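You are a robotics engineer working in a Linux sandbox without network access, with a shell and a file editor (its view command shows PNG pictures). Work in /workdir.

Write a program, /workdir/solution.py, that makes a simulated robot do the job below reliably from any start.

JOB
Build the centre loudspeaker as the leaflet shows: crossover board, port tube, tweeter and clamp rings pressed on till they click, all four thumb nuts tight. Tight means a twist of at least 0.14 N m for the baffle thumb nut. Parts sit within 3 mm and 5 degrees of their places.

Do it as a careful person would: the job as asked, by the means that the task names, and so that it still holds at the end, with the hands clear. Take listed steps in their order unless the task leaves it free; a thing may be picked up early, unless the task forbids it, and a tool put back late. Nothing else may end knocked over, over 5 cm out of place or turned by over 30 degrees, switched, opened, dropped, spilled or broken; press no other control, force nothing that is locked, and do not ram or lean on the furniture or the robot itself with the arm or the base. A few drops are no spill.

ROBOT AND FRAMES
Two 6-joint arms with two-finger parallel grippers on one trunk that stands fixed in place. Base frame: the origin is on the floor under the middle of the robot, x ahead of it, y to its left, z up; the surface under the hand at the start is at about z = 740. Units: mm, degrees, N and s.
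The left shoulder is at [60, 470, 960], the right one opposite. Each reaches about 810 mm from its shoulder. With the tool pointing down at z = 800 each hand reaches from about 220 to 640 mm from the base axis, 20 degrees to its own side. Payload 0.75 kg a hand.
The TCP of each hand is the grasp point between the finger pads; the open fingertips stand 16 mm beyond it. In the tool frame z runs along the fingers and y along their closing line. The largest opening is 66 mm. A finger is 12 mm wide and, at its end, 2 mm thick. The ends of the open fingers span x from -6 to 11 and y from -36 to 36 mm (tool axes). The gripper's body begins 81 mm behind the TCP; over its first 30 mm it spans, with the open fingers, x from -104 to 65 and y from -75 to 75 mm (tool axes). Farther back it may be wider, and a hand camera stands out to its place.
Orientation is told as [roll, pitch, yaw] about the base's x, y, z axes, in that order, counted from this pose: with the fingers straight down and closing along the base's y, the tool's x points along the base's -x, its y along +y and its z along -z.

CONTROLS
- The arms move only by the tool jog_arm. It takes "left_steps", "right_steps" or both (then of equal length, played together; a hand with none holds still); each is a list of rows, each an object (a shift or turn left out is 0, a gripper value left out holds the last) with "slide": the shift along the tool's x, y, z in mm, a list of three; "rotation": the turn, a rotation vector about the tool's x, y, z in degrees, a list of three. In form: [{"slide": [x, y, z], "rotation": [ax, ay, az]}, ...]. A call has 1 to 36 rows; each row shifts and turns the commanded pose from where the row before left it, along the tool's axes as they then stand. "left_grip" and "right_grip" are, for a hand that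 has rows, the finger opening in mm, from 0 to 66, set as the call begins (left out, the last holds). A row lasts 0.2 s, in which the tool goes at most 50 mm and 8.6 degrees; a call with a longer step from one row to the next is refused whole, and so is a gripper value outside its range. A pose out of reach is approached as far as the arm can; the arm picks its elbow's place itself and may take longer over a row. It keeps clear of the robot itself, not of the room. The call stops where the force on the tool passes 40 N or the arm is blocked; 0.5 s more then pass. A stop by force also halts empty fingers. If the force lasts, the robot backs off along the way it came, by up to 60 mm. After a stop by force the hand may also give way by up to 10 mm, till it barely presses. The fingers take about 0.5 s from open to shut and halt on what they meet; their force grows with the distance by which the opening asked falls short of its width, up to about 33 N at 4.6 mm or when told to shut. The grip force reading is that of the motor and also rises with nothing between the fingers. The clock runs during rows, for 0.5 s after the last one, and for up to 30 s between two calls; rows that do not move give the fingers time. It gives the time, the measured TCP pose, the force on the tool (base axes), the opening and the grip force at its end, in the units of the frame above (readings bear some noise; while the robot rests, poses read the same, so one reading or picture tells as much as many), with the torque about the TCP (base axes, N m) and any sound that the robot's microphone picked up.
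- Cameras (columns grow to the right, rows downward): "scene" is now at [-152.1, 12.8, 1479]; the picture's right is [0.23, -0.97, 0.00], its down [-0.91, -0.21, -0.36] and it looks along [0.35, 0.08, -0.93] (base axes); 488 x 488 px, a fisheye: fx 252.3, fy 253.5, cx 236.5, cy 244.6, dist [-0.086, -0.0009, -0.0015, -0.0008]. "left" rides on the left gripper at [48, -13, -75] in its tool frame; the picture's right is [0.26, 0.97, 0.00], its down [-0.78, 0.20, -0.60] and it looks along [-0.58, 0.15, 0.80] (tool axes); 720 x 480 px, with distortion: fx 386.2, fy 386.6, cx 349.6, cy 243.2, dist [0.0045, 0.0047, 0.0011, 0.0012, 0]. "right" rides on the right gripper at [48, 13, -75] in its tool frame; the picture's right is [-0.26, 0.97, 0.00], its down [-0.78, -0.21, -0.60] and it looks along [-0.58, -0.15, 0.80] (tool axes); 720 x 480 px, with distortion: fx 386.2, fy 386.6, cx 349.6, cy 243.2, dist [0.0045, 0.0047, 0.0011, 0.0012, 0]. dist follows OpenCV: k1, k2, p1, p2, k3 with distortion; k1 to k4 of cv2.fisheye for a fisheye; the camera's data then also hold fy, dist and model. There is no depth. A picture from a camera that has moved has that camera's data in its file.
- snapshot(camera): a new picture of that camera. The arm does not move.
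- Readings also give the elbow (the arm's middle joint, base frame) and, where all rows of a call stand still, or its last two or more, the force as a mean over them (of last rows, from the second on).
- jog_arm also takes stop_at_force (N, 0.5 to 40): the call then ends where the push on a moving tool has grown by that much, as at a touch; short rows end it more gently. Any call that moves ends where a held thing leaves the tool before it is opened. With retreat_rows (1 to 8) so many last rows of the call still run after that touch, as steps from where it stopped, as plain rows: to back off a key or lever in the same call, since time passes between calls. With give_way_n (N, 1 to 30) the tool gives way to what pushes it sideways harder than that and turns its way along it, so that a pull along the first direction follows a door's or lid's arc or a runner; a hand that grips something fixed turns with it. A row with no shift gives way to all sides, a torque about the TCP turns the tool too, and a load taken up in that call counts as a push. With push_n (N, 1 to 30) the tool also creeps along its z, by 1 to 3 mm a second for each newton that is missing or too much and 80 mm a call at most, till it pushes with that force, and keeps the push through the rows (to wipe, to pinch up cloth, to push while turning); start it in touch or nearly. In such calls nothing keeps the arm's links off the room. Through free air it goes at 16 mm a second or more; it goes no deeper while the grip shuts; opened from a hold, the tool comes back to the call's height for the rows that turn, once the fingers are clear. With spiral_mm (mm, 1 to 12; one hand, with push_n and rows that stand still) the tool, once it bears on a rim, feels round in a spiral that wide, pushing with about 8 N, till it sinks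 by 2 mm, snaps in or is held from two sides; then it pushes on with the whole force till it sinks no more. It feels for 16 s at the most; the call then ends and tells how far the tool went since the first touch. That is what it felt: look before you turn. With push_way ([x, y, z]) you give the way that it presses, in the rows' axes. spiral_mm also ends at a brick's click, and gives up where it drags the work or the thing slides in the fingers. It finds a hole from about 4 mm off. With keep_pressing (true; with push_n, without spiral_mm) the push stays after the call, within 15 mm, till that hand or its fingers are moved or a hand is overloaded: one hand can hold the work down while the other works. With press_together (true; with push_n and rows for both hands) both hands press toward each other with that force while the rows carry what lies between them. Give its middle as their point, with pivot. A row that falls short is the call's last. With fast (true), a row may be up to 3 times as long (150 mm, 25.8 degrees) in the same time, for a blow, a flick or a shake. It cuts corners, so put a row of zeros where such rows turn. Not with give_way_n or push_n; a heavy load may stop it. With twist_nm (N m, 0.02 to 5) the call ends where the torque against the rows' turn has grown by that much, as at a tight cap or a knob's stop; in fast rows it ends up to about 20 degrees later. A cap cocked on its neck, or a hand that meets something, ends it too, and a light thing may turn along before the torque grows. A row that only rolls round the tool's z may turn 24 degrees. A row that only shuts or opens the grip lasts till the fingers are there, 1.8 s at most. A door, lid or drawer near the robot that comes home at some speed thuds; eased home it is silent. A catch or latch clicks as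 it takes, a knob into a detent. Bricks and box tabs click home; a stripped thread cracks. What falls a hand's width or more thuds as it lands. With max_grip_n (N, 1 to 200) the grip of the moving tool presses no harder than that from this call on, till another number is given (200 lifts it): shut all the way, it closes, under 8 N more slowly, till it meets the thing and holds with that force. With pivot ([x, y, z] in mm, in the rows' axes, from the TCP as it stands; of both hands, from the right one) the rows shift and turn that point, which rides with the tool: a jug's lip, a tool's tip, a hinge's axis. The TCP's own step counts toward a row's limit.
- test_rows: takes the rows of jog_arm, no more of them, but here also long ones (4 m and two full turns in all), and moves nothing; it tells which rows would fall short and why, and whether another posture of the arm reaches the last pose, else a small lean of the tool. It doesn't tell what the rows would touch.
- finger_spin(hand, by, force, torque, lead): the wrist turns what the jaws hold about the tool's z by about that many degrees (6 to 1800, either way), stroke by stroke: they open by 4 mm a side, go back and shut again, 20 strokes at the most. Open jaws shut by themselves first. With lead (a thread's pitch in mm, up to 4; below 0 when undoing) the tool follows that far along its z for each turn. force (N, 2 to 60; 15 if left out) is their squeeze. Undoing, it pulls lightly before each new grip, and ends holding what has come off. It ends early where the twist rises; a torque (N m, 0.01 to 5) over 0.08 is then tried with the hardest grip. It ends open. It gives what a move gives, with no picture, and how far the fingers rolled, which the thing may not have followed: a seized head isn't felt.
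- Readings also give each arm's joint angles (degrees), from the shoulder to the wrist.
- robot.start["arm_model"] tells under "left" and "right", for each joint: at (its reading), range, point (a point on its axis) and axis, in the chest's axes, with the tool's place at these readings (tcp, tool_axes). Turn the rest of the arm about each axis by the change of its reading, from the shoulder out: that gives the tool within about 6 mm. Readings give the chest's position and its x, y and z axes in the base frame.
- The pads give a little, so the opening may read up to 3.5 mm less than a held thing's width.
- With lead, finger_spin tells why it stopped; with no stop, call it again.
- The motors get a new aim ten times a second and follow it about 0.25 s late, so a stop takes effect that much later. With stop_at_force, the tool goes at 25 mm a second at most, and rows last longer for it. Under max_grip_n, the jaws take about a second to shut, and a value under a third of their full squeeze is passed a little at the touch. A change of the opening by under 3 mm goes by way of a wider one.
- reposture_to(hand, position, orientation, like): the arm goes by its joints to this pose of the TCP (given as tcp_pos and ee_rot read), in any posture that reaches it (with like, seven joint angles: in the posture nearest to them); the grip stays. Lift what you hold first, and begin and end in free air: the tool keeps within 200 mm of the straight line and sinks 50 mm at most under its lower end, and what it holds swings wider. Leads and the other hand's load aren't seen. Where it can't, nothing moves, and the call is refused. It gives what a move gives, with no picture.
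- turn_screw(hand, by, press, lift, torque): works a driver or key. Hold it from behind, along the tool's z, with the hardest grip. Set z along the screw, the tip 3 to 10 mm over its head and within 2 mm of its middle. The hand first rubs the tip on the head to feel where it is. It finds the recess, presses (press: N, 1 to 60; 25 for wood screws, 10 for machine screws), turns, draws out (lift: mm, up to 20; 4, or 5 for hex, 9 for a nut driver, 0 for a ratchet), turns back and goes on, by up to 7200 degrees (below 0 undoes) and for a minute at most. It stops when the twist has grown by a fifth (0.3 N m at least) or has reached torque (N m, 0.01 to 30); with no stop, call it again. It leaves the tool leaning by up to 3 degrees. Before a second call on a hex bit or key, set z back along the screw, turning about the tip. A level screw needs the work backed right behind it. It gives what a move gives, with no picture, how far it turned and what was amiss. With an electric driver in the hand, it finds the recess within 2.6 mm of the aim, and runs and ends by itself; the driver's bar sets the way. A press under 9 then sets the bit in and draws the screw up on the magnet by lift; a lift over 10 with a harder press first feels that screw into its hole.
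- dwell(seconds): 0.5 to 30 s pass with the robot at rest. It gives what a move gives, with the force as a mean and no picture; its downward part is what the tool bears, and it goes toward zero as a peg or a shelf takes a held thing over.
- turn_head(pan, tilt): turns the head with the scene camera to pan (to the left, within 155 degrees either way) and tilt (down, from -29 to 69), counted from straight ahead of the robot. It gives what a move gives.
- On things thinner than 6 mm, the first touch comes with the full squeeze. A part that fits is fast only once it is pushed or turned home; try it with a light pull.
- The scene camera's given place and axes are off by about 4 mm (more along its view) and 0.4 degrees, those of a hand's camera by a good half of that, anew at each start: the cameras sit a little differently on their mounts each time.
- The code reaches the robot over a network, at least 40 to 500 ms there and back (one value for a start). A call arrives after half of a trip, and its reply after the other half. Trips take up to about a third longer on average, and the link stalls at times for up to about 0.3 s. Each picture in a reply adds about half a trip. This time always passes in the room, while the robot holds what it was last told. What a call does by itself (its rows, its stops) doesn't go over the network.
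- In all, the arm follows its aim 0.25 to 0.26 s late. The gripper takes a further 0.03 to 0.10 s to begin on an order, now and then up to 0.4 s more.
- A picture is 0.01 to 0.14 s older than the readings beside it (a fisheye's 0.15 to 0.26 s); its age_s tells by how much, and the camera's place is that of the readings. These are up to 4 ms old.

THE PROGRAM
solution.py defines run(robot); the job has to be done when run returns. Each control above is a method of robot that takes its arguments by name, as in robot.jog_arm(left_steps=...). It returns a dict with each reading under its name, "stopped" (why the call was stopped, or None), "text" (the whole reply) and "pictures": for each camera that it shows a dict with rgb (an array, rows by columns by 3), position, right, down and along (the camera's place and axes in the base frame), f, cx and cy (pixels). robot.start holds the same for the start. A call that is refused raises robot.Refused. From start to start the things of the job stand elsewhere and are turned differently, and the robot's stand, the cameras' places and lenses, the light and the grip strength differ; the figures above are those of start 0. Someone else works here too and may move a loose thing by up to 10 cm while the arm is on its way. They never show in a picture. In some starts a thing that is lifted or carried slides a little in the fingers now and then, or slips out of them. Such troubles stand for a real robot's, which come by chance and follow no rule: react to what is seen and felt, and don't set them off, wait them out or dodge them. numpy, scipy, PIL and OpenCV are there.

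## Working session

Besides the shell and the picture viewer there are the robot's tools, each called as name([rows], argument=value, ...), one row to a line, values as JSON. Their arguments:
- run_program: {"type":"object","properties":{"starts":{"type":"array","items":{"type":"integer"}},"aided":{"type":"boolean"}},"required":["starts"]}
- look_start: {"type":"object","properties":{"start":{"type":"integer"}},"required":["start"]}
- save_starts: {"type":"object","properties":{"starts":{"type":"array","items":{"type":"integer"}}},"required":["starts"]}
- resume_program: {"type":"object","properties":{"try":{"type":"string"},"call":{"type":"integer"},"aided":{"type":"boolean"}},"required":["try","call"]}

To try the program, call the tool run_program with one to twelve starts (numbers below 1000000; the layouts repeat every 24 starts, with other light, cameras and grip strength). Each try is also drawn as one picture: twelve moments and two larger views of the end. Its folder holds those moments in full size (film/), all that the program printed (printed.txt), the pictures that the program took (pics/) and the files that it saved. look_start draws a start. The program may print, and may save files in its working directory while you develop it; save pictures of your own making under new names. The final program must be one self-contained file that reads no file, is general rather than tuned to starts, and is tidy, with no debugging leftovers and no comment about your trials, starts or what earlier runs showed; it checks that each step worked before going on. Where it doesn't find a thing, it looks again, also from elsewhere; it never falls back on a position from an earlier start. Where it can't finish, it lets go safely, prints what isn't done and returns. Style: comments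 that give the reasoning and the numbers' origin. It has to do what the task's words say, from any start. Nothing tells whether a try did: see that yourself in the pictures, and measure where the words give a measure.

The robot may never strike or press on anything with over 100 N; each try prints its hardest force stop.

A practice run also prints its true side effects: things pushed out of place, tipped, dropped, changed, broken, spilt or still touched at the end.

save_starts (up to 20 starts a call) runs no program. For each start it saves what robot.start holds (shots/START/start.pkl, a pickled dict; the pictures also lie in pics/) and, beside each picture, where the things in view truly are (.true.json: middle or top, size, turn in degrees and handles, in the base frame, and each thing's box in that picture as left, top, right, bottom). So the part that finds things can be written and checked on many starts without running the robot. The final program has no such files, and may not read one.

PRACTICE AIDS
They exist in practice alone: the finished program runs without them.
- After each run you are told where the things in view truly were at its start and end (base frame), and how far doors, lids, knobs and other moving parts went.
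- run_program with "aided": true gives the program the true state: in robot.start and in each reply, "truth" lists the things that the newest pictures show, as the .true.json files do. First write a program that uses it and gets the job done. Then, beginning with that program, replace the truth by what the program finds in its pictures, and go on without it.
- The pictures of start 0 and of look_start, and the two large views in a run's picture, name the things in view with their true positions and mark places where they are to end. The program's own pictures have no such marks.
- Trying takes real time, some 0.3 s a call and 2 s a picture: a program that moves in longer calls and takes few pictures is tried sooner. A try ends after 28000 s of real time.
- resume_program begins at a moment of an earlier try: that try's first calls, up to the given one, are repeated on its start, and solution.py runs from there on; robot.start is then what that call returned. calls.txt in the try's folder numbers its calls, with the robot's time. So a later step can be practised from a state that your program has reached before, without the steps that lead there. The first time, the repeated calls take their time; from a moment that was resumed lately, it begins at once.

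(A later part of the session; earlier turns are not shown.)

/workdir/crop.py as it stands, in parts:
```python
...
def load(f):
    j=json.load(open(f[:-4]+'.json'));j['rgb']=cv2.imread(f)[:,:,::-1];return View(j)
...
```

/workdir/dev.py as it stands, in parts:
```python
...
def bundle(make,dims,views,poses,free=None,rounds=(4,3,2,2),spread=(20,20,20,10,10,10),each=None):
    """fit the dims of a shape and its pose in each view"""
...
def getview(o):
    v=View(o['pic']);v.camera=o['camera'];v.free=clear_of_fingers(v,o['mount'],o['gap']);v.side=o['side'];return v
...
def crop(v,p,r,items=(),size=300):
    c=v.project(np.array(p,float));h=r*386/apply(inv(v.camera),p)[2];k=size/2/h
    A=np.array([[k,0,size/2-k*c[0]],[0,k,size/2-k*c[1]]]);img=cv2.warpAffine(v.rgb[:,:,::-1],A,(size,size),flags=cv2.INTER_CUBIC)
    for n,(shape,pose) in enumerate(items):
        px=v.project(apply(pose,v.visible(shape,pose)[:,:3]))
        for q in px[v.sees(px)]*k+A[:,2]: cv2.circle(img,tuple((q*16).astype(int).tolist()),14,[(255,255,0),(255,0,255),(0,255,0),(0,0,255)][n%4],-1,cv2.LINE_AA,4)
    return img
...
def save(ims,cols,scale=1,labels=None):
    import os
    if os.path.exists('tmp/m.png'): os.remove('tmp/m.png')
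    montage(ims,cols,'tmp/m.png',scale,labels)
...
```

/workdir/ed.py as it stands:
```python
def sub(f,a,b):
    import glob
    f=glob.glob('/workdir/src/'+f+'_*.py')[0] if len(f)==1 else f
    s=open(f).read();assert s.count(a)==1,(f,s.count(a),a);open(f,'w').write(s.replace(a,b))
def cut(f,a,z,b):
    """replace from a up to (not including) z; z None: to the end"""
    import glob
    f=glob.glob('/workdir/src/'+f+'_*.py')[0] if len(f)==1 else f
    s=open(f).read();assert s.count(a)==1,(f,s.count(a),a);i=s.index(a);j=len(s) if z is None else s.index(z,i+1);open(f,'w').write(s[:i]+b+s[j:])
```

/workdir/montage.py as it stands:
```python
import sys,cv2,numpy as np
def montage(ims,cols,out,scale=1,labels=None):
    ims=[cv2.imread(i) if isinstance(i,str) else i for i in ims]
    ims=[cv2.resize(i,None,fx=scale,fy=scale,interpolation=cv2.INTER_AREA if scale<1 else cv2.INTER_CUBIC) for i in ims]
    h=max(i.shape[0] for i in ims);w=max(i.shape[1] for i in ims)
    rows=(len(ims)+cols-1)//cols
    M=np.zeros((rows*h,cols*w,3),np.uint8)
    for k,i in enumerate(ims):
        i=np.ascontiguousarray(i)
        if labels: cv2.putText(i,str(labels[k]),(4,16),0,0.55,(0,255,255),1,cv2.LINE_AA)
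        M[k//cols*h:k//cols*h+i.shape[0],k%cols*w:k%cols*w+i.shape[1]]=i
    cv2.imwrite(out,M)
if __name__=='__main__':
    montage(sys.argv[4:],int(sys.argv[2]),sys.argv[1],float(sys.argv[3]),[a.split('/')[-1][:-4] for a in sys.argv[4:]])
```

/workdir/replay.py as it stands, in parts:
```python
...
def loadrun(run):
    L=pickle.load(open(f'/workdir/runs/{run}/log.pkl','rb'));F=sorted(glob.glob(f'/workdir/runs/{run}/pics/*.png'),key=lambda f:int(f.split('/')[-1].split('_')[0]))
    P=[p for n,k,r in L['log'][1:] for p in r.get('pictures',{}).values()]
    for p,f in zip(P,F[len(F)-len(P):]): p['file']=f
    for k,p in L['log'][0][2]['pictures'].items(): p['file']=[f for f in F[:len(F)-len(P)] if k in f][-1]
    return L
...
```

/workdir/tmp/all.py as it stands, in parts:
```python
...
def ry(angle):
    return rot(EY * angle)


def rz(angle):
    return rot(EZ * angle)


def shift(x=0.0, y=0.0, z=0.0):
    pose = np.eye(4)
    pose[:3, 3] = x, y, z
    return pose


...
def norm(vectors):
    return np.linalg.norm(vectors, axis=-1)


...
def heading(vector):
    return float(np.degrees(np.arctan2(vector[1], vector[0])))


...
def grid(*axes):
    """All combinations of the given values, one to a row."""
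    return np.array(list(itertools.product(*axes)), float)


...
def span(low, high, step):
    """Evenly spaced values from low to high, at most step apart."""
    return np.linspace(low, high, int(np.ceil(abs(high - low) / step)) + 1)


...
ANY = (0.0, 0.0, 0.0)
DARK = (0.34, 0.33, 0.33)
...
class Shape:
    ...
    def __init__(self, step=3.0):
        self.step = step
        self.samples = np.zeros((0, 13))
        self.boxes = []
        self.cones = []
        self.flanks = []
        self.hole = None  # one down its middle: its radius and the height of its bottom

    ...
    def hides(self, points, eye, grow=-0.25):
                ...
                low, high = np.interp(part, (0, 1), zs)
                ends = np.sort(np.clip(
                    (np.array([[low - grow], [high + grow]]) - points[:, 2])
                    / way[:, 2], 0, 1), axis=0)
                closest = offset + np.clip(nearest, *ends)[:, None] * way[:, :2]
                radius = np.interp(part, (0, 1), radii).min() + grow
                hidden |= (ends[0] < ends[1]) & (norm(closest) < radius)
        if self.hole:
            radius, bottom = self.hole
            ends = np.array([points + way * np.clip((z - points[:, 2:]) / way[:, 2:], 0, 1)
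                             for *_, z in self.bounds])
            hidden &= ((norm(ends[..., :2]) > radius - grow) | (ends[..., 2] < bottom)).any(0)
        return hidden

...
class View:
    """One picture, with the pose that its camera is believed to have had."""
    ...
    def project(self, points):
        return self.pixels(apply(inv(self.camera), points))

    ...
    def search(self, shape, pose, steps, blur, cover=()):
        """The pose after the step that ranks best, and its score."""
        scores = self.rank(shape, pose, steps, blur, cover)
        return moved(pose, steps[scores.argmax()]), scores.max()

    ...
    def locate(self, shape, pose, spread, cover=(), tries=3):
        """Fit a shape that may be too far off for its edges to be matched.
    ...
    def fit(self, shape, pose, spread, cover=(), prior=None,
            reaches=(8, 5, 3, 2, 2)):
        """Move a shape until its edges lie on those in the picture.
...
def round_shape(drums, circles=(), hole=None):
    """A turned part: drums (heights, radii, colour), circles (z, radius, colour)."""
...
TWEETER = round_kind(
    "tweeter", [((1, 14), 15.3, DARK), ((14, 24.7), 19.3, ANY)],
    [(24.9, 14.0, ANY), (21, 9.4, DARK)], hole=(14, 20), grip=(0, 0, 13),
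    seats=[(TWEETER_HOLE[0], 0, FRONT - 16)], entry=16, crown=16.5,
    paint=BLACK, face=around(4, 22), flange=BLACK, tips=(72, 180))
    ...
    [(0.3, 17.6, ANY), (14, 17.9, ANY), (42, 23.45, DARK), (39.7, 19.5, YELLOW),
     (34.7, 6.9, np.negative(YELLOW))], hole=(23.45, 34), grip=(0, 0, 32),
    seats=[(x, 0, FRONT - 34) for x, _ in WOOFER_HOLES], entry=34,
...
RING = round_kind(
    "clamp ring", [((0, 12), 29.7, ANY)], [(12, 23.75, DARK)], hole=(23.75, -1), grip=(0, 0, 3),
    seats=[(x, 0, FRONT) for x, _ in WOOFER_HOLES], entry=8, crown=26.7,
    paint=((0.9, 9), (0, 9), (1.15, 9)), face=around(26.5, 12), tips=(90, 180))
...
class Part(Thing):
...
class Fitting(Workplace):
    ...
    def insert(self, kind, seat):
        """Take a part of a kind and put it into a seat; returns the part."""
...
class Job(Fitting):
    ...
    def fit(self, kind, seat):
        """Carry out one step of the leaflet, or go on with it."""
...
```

```bash
cd /workdir && export OMP_NUM_THREADS=1 && cat > t86.py <<'EOF'
"""collect close views of tipped parts from 038"""
from dev import *
import glob
out=[]
for run in sorted(glob.glob('runs/038_*')):
    run=run[5:];L=loadrun(run)
    for o in L['looks']:
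        r=L['log'][o['n']][2]
        for t in r.get('truth',[]):
            k=[k for k in ('tweeter','ring','tube','woofer') if k in t['name']]
            if k and t.get('tilt',0)>15 and o['gap']>25 and norm(o['camera'][:3,3]-t['centre'])<230:
                p=dict(r['pictures'][o['side']]);p['rgb']=np.zeros((480,720,3),np.uint8);v=View(p);v.camera=o['camera']
                px=v.project(np.array(t['centre'],float))
                if 230<px[0]<490 and 50<px[1]<300: p['rgb']=None;out.append({**o,'pic':p,'t':t,'k':k[0],'run':run})
pickle.dump(out,open('tmp/tipped.pkl','wb'))
import collections;print(collections.Counter((o['k'],round(o['t']['tilt'],-1)) for o in out));print(out[0]['t'])
EOF
python3 t86.py; cat > t87.py <<'EOF'
from dev import *
ALL=pickle.load(open('tmp/tipped.pkl','rb'))
def view(o):
    p=dict(o['pic']);p['rgb']=cv2.imread(p['file'])[:,:,::-1].copy();v=getview({**o,'pic':p});v.n=o['n'];v.t=o['t'];v.run=o['run'][-3:];return v
def some(k,lo,hi,n):
    S=[o for o in ALL if o['k']==k and lo<=o['t']['tilt']<=hi];return [view(S[i]) for i in np.unique(np.linspace(0,len(S)-1,n).astype(int))]
if __name__=='__main__':
    V=some('tweeter',50,100,6)+some('tweeter',150,180,6)+some('ring',50,100,6)+some('ring',150,180,6)
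    save([crop(v,v.t['centre'],42 if 'ring' in v.t['name'] else 30,(),260) for v in V],6,1,['%s %d %d'%(v.run,v.n,v.t['tilt']) for v in V])
EOF
python3 t87.py
```

```text
Counter({('woofer', 80): 66, ('ring', 180): 59, ('ring', 90): 52, ('tweeter', 70): 37, ('tweeter', 180): 32, ('ring', 160): 29, ('tweeter', 60): 23, ('woofer', 90): 22, ('tweeter', 20): 18, ('tube', 80): 12, ('woofer', 180): 11, ('woofer', 170): 8, ('tube', 70): 5, ('woofer', 160): 4, ('tweeter', 90): 1, ('woofer', 70): 1, ('ring', 170): 1})
{'name': 'woofer', 'centre': [510.0, -237.0, 772.0], 'size': [54.0, 54.0, 42.0], 'yaw': 175.0, 'tilt': 85, 'foot_top_z': [741.0, 802.0]}
```

View /workdir/tmp/m.png

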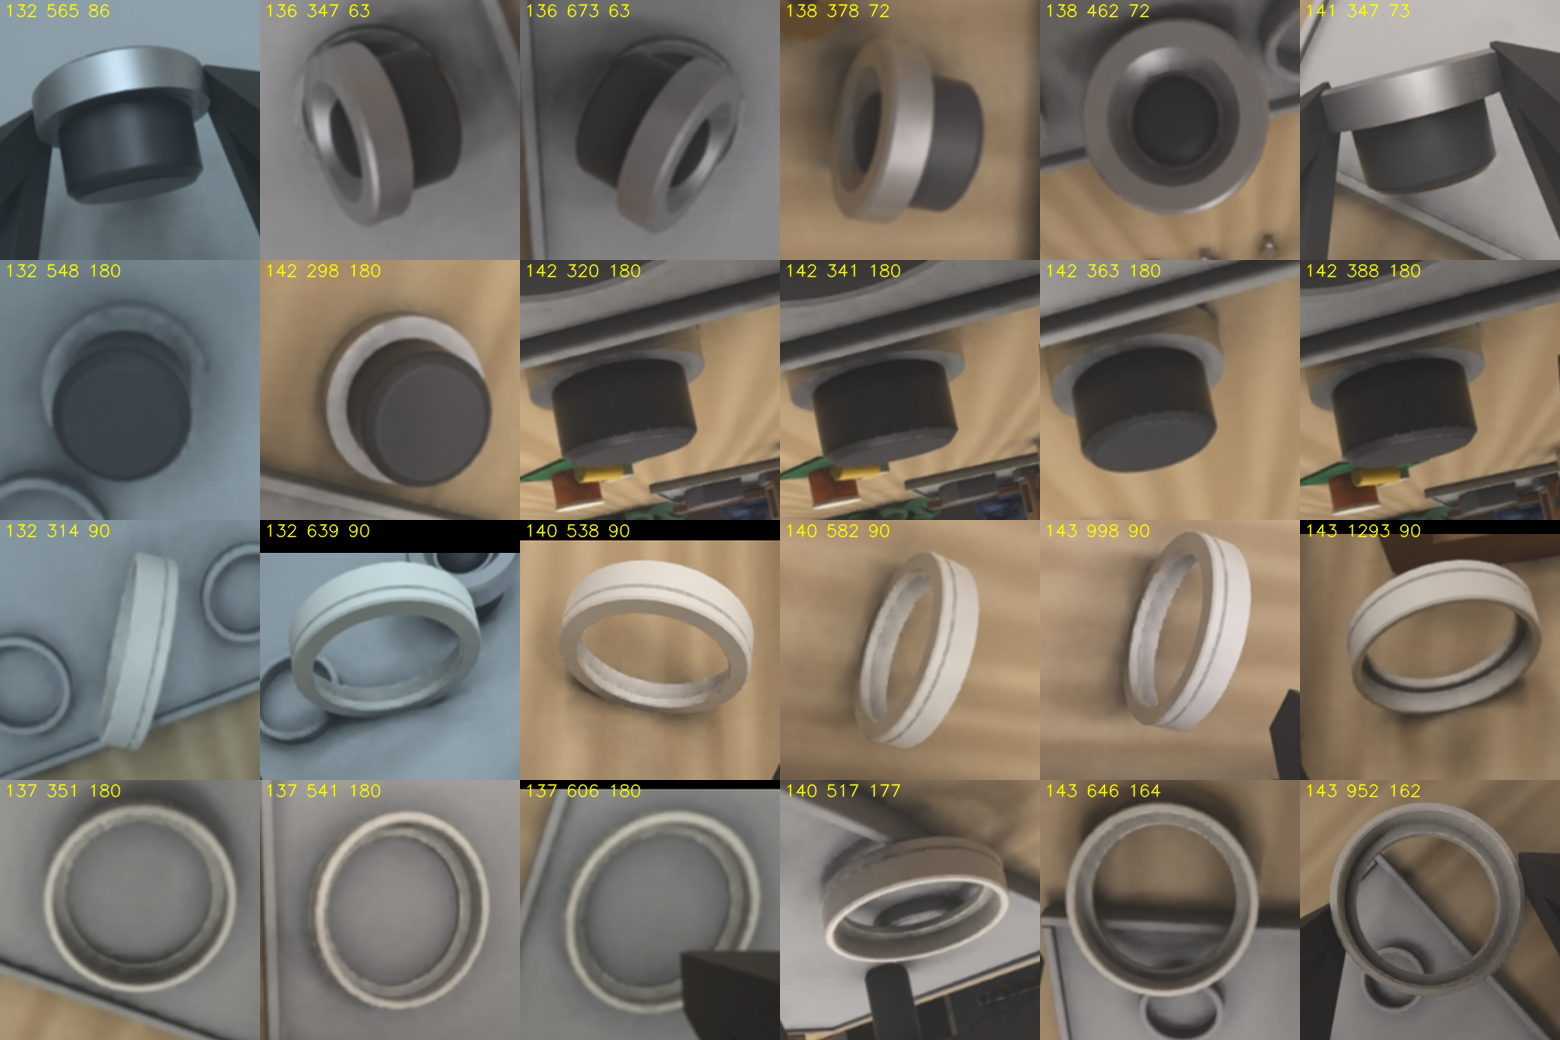

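```bash
cd /workdir && export OMP_NUM_THREADS=1 && cat > tmp/e.py <<'EOF'
import sys;sys.path.insert(0,'/workdir')
from ed import *
sub('b','''one down its middle: its radius and the height of its bottom''','''one down its middle: some heights, and its radii there''')
sub('b','''            radius, bottom = self.hole
''','')
sub('b','''            hidden &= ((norm(ends[..., :2]) > radius - grow) | (ends[..., 2] < bottom)).any(0)
''','''            radii = np.interp(ends[..., 2], *self.hole, left=0)
            hidden &= (norm(ends[..., :2]) > radii - grow).any(0)
''')
sub('f','hole=(14, 20)','hole=((20, 25), (9.4, 14))')
sub('f','hole=(23.45, 34)','hole=((34, 42), (14, 23.45))')
sub('f','hole=(23.75, -1)','hole=((-1, 12), (27.6, 23.75))')
EOF
python3 tmp/e.py; cat > t88.py <<'EOF'
from t87 import *
def start(v,K,sh):
    t=v.t;steps=np.c_[grid(span(-9,9,1.5),span(-9,9,1.5)),np.zeros((169,4))]
    C=sorted((v.search(sh,shift(*t['centre'])@rz(y)@ry(t['tilt'])@shift(z=-K.top/2),steps,1.3) for y in range(0,360 if 2<t['tilt']<178 else 1,10)),key=lambda c:-c[1])
    return max((v.locate(sh,P,(1.5,1.5,.7,1,1,4)) for P,_ in C[:4]),key=lambda f:f.share).pose
if sys.argv[1]=='t':
    K=TWEETER;V=some('tweeter',50,100,14)+some('tweeter',150,180,10)
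    def make(z0,rb,zf,rf,zt,rj,re):
        return round_shape([((z0,zf),rb,DARK),((zf,zt),rf,ANY)],[(24.9,14,ANY),(21,9.4,DARK),(zf,rj,DARK),(zf,re,ANY)],((20,25),(9.4,14)))
    D=dict(z0=1,rb=15.4,zf=16,rf=19.4,zt=24.7,rj=15.4,re=19.)
else:
    K=RING;V=some('ring',50,100,12)+some('ring',150,180,12)
    def make(z0,r,ri,zl,rl,ro):
        return round_shape([((z0,12),r,ANY)],[(12,23.75,DARK),(z0,ri,DARK),(zl,rl,ANY),(z0,ro,ANY)],((-1,12),(27.6,23.75)))
    D=dict(z0=0,r=29.7,ri=27.3,zl=8,rl=23.75,ro=29.3)
P=[start(v,K,make(**D)) for v in V]
D,P=bundle(make,D,V,P,rounds=(3,3,2,2),spread=(5,5,.7,1,1,4))
sh=make(**D);F=[v.fit(sh,p,(1,1,.5,1,1,3),reaches=(2,2)) for v,p in zip(V,P)]
save([crop(v,Part(K,f.pose).middle,K.size*.68,[(sh,f.pose)],260) for v,f in zip(V,F)],6,1,['%s %d %d %.2f old %.2f'%(v.run,v.n,v.t['tilt'],f.share,v.fit(K.shape,f.pose,(1,1,.5,1,1,3),reaches=(2,2)).share) for v,f in zip(V,F)])
EOF
python3 t88.py t; cp tmp/m.png tmp/m2.png; python3 t88.py r
```

```text
z0=1.20(0.05) rb=15.25(0.03) zf=15.89(0.04) rf=19.93(0.03) zt=24.25(0.04) rj=15.35(0.04) re=19.97(0.03) median px 0.24
z0=0.54(0.04) r=29.67(0.03) ri=27.21(0.02) zl=9.14(0.05) rl=23.65(0.02) ro=29.64(0.03) median px 0.26
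```

View /workdir/tmp/m2.png

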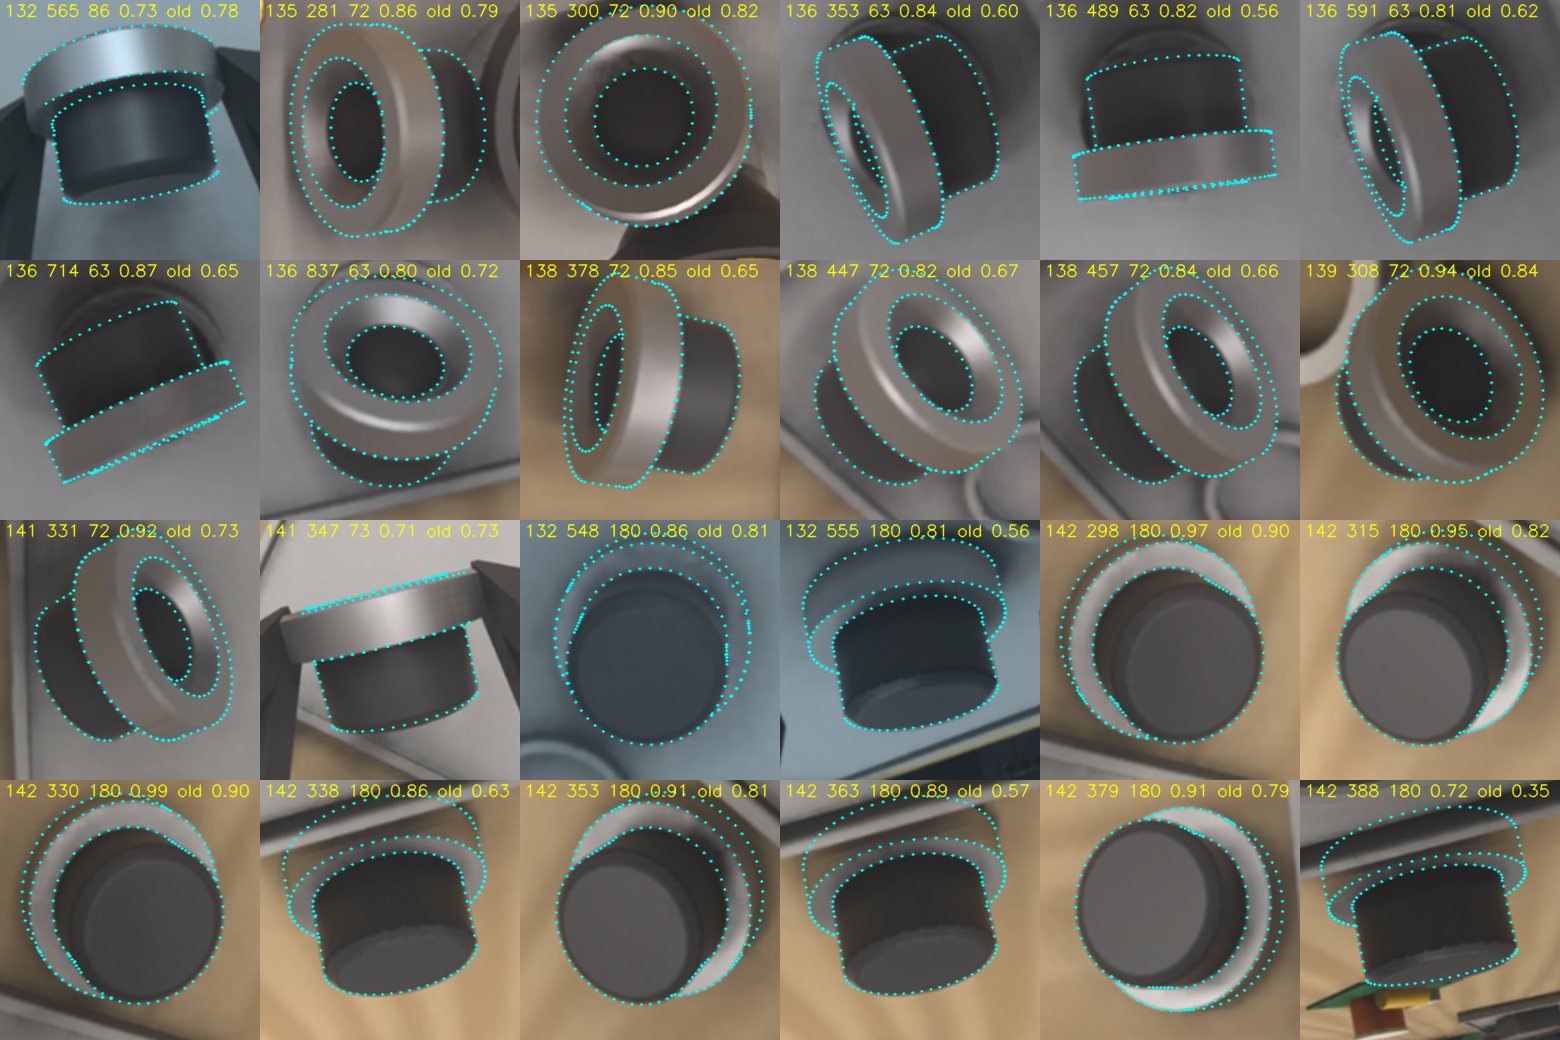

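View /workdir/tmp/m.png

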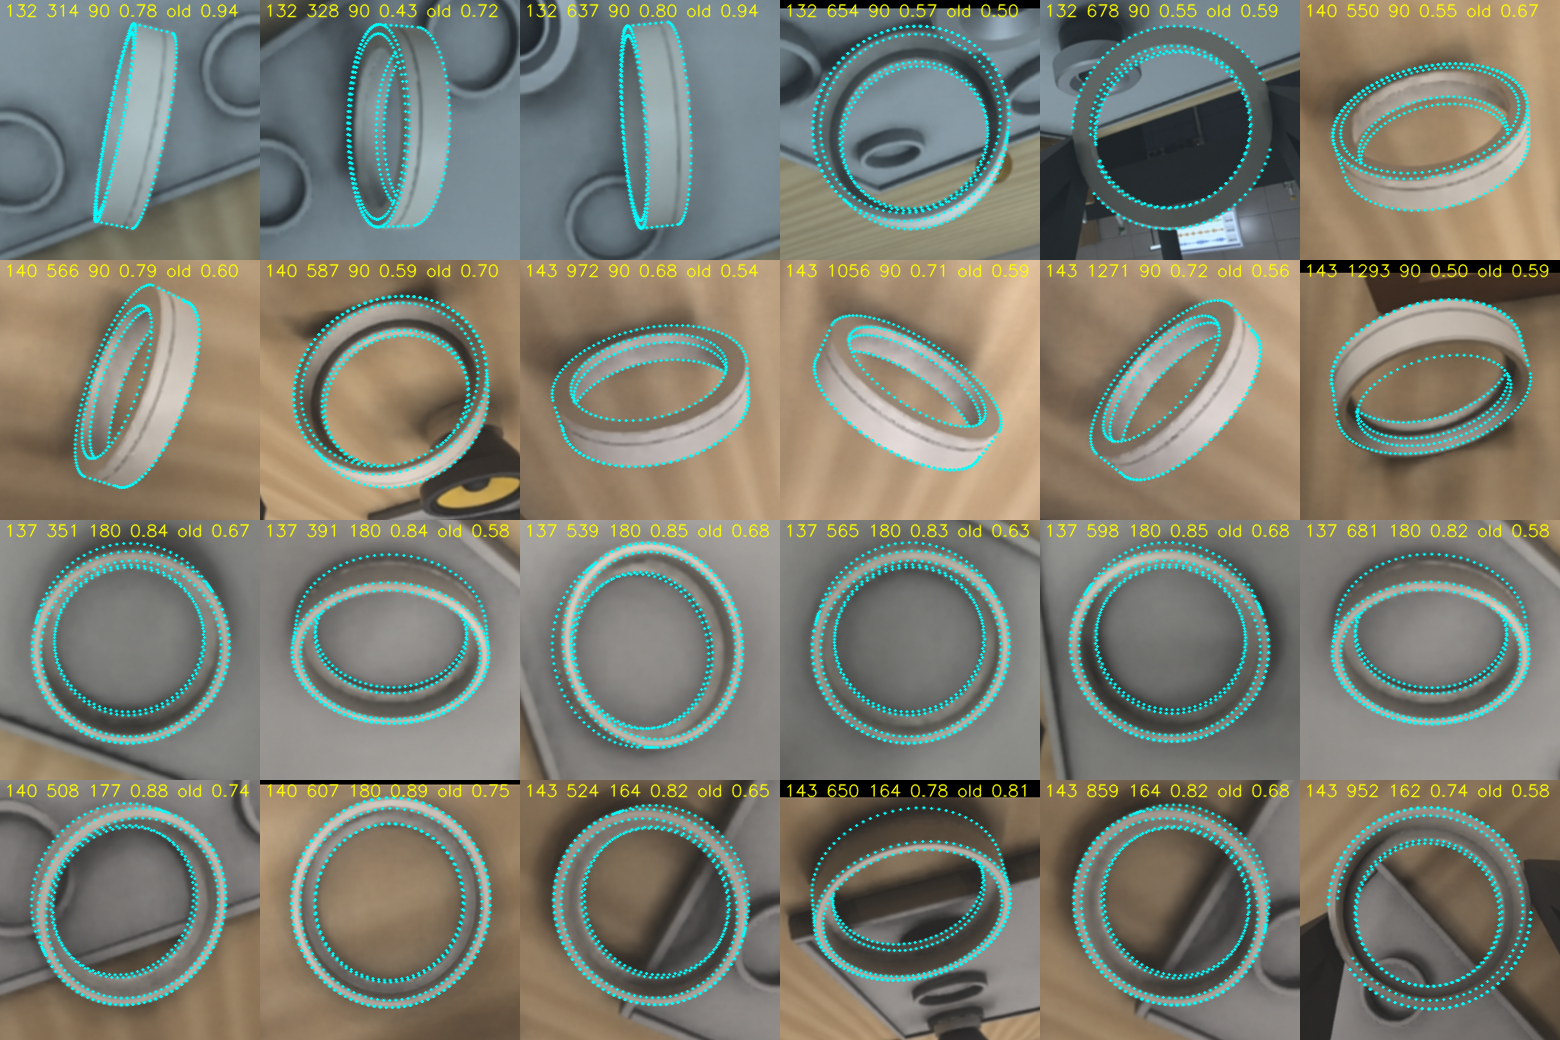

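```bash
cd /workdir && export OMP_NUM_THREADS=1 && cat > t89.py <<'EOF'
from t87 import *
K=RING;H=((-1,12),(27.6,23.75));dr=[((0.3,12),29.7,ANY)]
S={'old':round_shape(dr,[(12,23.75,DARK)],H),
'a':round_shape(dr,[(12,23.75,DARK),(.3,27.2,DARK),(.3,29.4,ANY)],H),
'b':round_shape(dr,[(12,23.75,ANY),(.3,27.2,ANY),(.3,29.4,ANY)],H),
'c':round_shape(dr,[(12,23.75,ANY),(.3,27.2,ANY),(.3,29.4,ANY),(12,29.4,ANY)],H),
'd':round_shape(dr,[(12,23.75,DARK),(.3,27.2,ANY),(.3,29.4,ANY),(12,29.4,ANY)],H),
'e':round_shape(dr,[(12,23.75,ANY),(.3,27.2,ANY),(.3,29.4,ANY),(12,29.4,ANY),(8.6,23.75,ANY)],H),
'f':round_shape(dr,[(12,23.75,ANY),(.3,27.2,ANY)],H)}
steps=np.c_[grid(span(-9,9,1.5),span(-9,9,1.5)),np.zeros((169,4))];FL=shift(z=12)@ry(180)
def start(v,sh):
    t=v.t;C=sorted((v.search(sh,shift(*t['centre'])@rz(y)@ry(t['tilt'])@shift(z=-6),steps,1.3) for y in range(0,360 if 2<t['tilt']<178 else 1,10)),key=lambda c:-c[1])
    return max((v.locate(sh,P@f,(1.5,1.5,.7,1,1,4)) for P,_ in C[:3] for f in (np.eye(4),FL)[:1+(t['tilt']<120)]),key=lambda f:f.share).pose
print(list(S))
for V in (some('ring',50,100,22),some('ring',150,180,8)):
  R=[]
  for v in V:
    P=start(v,S['c']);r=[[v.locate(s,P@f,(1,1,.5,.5,.5,2)).share for f in (np.eye(4),FL)] for s in S.values()];R.append(r)
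    print(v.run,v.n,v.t['yaw'],round((heading(P[:,2])-v.t['yaw'])%360),'  '.join('%.2f/%.2f'%tuple(x) for x in r))
  print(np.mean(R,0).T)
EOF
python3 t89.py
```

```text
['old', 'a', 'b', 'c', 'd', 'e', 'f']
132 314 -125.0 90 0.93/0.68  0.78/0.75  0.89/0.82  0.91/0.82  0.91/0.76  0.91/0.79  0.91/0.78
132 318 -125.0 90 0.54/0.52  0.62/0.54  0.91/0.54  0.86/0.60  0.69/0.58  0.80/0.57  0.92/0.34
132 328 -125.0 90 0.44/0.65  0.65/0.50  0.88/0.57  0.83/0.62  0.66/0.60  0.82/0.60  0.86/0.52
132 340 -125.0 89 0.65/0.56  0.60/0.49  0.86/0.50  0.81/0.50  0.69/0.49  0.78/0.46  0.86/0.40
132 637 -106.0 90 0.97/0.64  0.81/0.71  0.92/0.76  0.93/0.79  0.93/0.76  0.93/0.74  0.94/0.72
132 652 -106.0 90 0.68/0.76  0.69/0.54  0.82/0.66  0.77/0.69  0.71/0.68  0.79/0.67  0.77/0.56
132 664 -106.0 90 0.91/0.61  0.79/0.68  0.88/0.68  0.88/0.77  0.88/0.76  0.88/0.72  0.81/0.65
132 671 -106.0 89 0.63/0.54  0.56/0.50  0.70/0.42  0.75/0.42  0.68/0.51  0.74/0.40  0.70/0.37
140 530 170.0 271 0.94/0.50  0.59/0.58  0.84/0.61  0.86/0.71  0.86/0.66  0.85/0.65  0.83/0.54
140 540 170.0 270 0.97/0.58  0.76/0.65  0.94/0.79  0.95/0.83  0.95/0.74  0.95/0.78  0.94/0.73
140 552 170.0 270 0.93/0.56  0.67/0.63  0.81/0.67  0.82/0.71  0.82/0.68  0.83/0.68  0.84/0.60
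140 560 170.0 270 0.94/0.71  0.82/0.76  0.88/0.83  0.90/0.82  0.90/0.75  0.90/0.82  0.89/0.78
140 570 170.0 270 0.45/0.54  0.65/0.58  0.92/0.59  0.93/0.64  0.74/0.63  0.91/0.61  0.90/0.36
140 584 170.0 270 0.96/0.61  0.68/0.67  0.86/0.74  0.89/0.80  0.89/0.74  0.89/0.74  0.86/0.70
140 597 168.0 271 0.56/0.58  0.63/0.45  0.82/0.54  0.82/0.68  0.68/0.63  0.74/0.63  0.76/0.54
143 962 169.0 270 0.57/0.59  0.56/0.53  0.80/0.56  0.86/0.57  0.70/0.55  0.84/0.39  0.81/0.43
143 974 169.0 270 0.91/0.58  0.65/0.66  0.80/0.71  0.82/0.74  0.82/0.70  0.84/0.73  0.84/0.65
143 1056 169.0 270 0.46/0.70  0.67/0.56  0.90/0.57  0.89/0.61  0.75/0.60  0.89/0.62  0.87/0.50
143 1143 169.0 270 0.47/0.67  0.64/0.53  0.89/0.50  0.90/0.56  0.71/0.55  0.88/0.53  0.87/0.40
143 1271 169.0 270 0.44/0.71  0.68/0.49  0.95/0.49  0.96/0.56  0.75/0.55  0.95/0.62  0.94/0.45
143 1276 169.0 270 0.37/0.47  0.60/0.51  0.87/0.55  0.79/0.58  0.67/0.56  0.80/0.56  0.88/0.32
143 1293 -168.0 270 0.58/0.61  0.62/0.57  0.73/0.52  0.76/0.71  0.73/0.69  0.78/0.65  0.83/0.42
[[0.7  0.67 0.86 0.86 0.78 0.85 0.86]
 [0.61 0.59 0.62 0.67 0.64 0.63 0.53]]
137 351 -85.0 201 0.79/0.49  0.81/0.32  0.81/0.54  0.81/0.66  0.81/0.61  0.82/0.64  0.74/0.54
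137 432 -85.0 347 0.69/0.60  0.85/0.37  0.93/0.58  0.92/0.57  0.85/0.74  0.93/0.77  0.92/0.61
137 567 -85.0 220 0.67/0.32  0.75/0.34  0.82/0.44  0.79/0.46  0.73/0.65  0.83/0.64  0.77/0.44
137 635 -85.0 217 0.76/0.52  0.82/0.33  0.81/0.53  0.81/0.67  0.82/0.64  0.81/0.63  0.75/0.53
140 512 131.0 52 0.86/0.61  0.88/0.44  0.89/0.62  0.89/0.72  0.88/0.66  0.86/0.69  0.82/0.61
143 480 -122.0 213 0.78/0.65  0.85/0.60  0.85/0.73  0.85/0.79  0.85/0.75  0.83/0.76  0.85/0.72
143 665 -122.0 214 0.81/0.64  0.87/0.59  0.87/0.71  0.88/0.74  0.87/0.71  0.81/0.68  0.86/0.67
143 952 -121.0 204 0.69/0.32  0.67/0.32  0.81/0.57  0.81/0.60  0.67/0.54  0.74/0.47  0.84/0.57
[[0.76 0.81 0.85 0.84 0.81 0.83 0.82]
 [0.52 0.41 0.59 0.65 0.66 0.66 0.59]]
```

```bash
cd /workdir && grep -A12 "^DROP tweeter \[ 523" runs/038_start135/out.txt | cut -c1-160; echo; sed -n '/^DROP tweeter/,/^FOUND/p' runs/038_start139/out.txt | cut -c1-160; echo; sed -n '/^DROP tweeter/,/^FOUND/p' runs/038_start136/out.txt | cut -c1-160 | head -24; echo; sed -n '/^DROP woofer \[ 501/,/^FOUND/p' runs/038_start134/out.txt | cut -c1-160 | (head -8; tail -4);  echo; sed -n '/^DROP woofer \[ 499/,/^FOUND/p' runs/038_start138/out.txt | cut -c1-160 | head -8; echo; tail -16 runs/038_start141/out.txt | cut -c1-160; tail -8 runs/038_start133/out.txt | cut -c1-160
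```

```text
DROP tweeter [ 523. -246.  851.] 21 346
  close tweeter [ 502. -244.  759.] 0.41 [(0.42, 0)] 360
  settled 0.42 0 [ 502.5 -244.2  758.6]
  close tweeter [ 502. -250.  757.] 0.51 [(0.49, 0), (0.4, 180), (0.29, 72)] 364
  settled 0.75 166 [ 503.3 -245.1  765.5]
FOUND [([503.3, -245.1, 765.5], 166)] TRUE [([619.0, -357.0, 758.0], 72)] 364
== checkpoint t2 call 364 real 1011
FAILED tweeter no hand gets the tweeter to its place 364
DONE
END calls 365 MB 291 real 1284 cpu 210

DROP tweeter [ 579. -247.  799.] 80 296
  close tweeter [ 669. -216.  753.] 0.47 [] 310
  settled 0.00 0 [ 669.5 -216.1  752.8]
  close tweeter [ 460. -234.  758.] 0.43 [(0.38, 0), (0.32, 0)] 314
  settled 0.38 0 [ 459.8 -232.8  758.6]
  close tweeter [ 673. -209.  757.] 0.57 [(0.61, 72), (0.38, 180), (0.37, 72)] 318
  settled 0.61 72 [ 673.1 -209.6  757.5]
  close tweeter [ 460. -233.  758.] 0.56 [(0.54, 180), (0.34, 72), (0.33, 72)] 322
  settled 0.54 180 [ 458.5 -228.2  757.2]
  close tweeter [728. -58. 758.] 0.51 [(0.46, 72), (0.45, 72), (0.37, 72)] 340
  settled 0.46 72 [724.9 -59.6 758.2]
  close tweeter [ 549. -169.  764.] 0.40 [(0.42, 72), (0.4, 72), (0.4, 180)] 344
  settled 0.42 72 [ 541.9 -160.1  764. ]
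  close tweeter [ 463. -234.  758.] 0.49 [(0.52, 180), (0.33, 72), (0.3, 72)] 378
  settled 0.75 166 [ 461.4 -231.4  751.8]
FOUND [([461.4, -231.4, 751.8], 166)] TRUE [([675.0, -202.0, 758.0], 72)] 378

DROP tweeter [ 477. -324.  785.] 87 333
  close tweeter [ 463. -326.  758.] 0.45 [(0.39, 0), (0.31, 0)] 347
  settled 0.39 0 [ 461.6 -333.1  758.8]
  close tweeter [ 545. -247.  759.] 0.42 [(0.42, 0)] 351
  settled 0.42 0 [ 546.1 -246.8  758.6]
  close tweeter [ 463. -339.  764.] 0.50 [(0.42, 72), (0.4, 72), (0.4, 180)] 355
  settled 0.42 72 [ 461.9 -330.1  763.9]
  close tweeter [ 396. -259.  765.] 0.43 [(0.33, 180), (0.3, 72), (0.25, 72)] 359
  settled 0.33 180 [ 384.4 -233.5  757.9]
  close tweeter [ 550. -160.  758.] 0.55 [(0.49, 180), (0.43, 0), (0.38, 72)] 377
  settled 0.49 180 [ 550.6 -160.8  757.6]
  close tweeter [ 554. -576.  758.] 0.41 [(0.34, 72), (0.29, 72), (0.25, 72)] 381
  settled 0.34 72 [ 560.3 -585.8  758.1]
  close tweeter [477. 140. 758.] 0.68 [(0.38, 72), (0.34, 72), (0.29, 72)] 414
  settled 0.38 72 [461.9 113.3 758.2]
  close tweeter [430. 540. 758.] 0.50 [(0.4, 72), (0.36, 72), (0.31, 72)] 418
  settled 0.40 72 [431.9 541.9 758.3]
  close tweeter [478.  92. 758.] 0.46 [(0.53, 72), (0.44, 0), (0.42, 72)] 422
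  settled 0.53 72 [475.7  90.6 757.8]
  close tweeter [702. 608. 758.] 0.45 [(0.17, 72), (0.14, 0), (0.12, 0)] 426
  settled 0.17 72 [694.7 594.9 758.2]
  close tweeter [454. 541. 758.] 0.43 [(0.34, 72), (0.25, 72), (0.24, 72)] 430
  settled 0.34 72 [432.  542.1 758.3]
  close tweeter [544. 545. 758.] 0.41 [(0.38, 72), (0.27, 72), (0.26, 72)] 434

DROP woofer [ 501. -410.  794.] 85 199
  close woofer [ 498. -405.  769.] 0.44 [(0.39, 75), (0.37, 180), (0.34, 75)] 213
  settled 0.39 75 [ 502.2 -409.7  768.8]
  close woofer [ 498. -407.  769.] 0.42 [(0.34, 75), (0.34, 75), (0.32, 180)] 261
  settled 0.34 75 [ 501.4 -408.1  768.8]
  close woofer [ 306. -439.  767.] 0.45 [(0.41, 180), (0.31, 180), (0.28, 75)] 295
  settled 0.41 180 [ 312.1 -423.5  766.6]
  close woofer [ 542. -664.  763.] 0.41 [(0.39, 75), (0.37, 75), (0.25, 75)] 299

DROP woofer [ 499. -399.  802.] 85 182
  close woofer [ 666. -598.  762.] 0.48 [] 210
  settled 0.00 75 [ 665.7 -597.9  762.4]
  close woofer [ 601. -634.  763.] 0.47 [(0.37, 75), (0.28, 75)] 214
  settled 0.37 75 [ 601.8 -634.9  762.7]
  close woofer [ 617. -617.  762.] 0.45 [(0.39, 75), (0.39, 75), (0.29, 75)] 218
  settled 0.39 75 [ 635.1 -632.   762.4]
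  close woofer [ 503. -419.  763.] 0.40 [(0.34, 75), (0.31, 75), (0.31, 75)] 222

  watch 0.62 55 [ 0.   0.6 -0.  -3.3] 337
  watch 0.62 53 [0.2 0.5 0.  3. ] 340
  pick tweeter right lean 44 gap 60.6 miss [-0.3 -0.2  0.5] 344
  hold 0.13 0.77 90 gap 38.3 [-0.2  0.4 -2.2  0.2  1.  -0.5] 347
  [348] jog_arm stopped=stopped in row 9 (right hand): the held thing left the tool; the commanded pose is now the measured one heard=thud
Trying again: the tweeter slipped out of the fingers.
  at 348
  close tweeter [ 463. -231.  759.] 0.44 [(0.31, 0)] 363
  settled 0.31 0 [ 466.5 -237.6  758.8]
  close tweeter [ 464. -225.  757.] 0.56 [(0.54, 180), (0.31, 72), (0.31, 72)] 367
  settled 0.75 172 [ 461.4 -227.5  753.8]
no way to topple tweeter
== checkpoint t1 call 367 real 974
FAILED tweeter no hand gets the tweeter to its place 367
DONE
END calls 368 MB 291 real 1145 cpu 188
DROP woofer [ 577. -286.  794.] 170 340
  close woofer [ 584. -283.  767.] 0.64 [(0.63, 180), (0.36, 75), (0.31, 75)] 354
  settled 0.63 180 [ 583.4 -284.4  767.9]
FOUND [([380.0, -110.1, 767.2], 0), ([583.4, -284.4, 767.9], 180)] TRUE [([377.0, -111.0, 767.0], 0), ([578.0, -288.0, 773.0], 171)] 354
== checkpoint t0 call 354 real 937
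FAILED woofer no hand gets the woofer to its place 354
DONE
END calls 355 MB 268 real 1148 cpu 182
```

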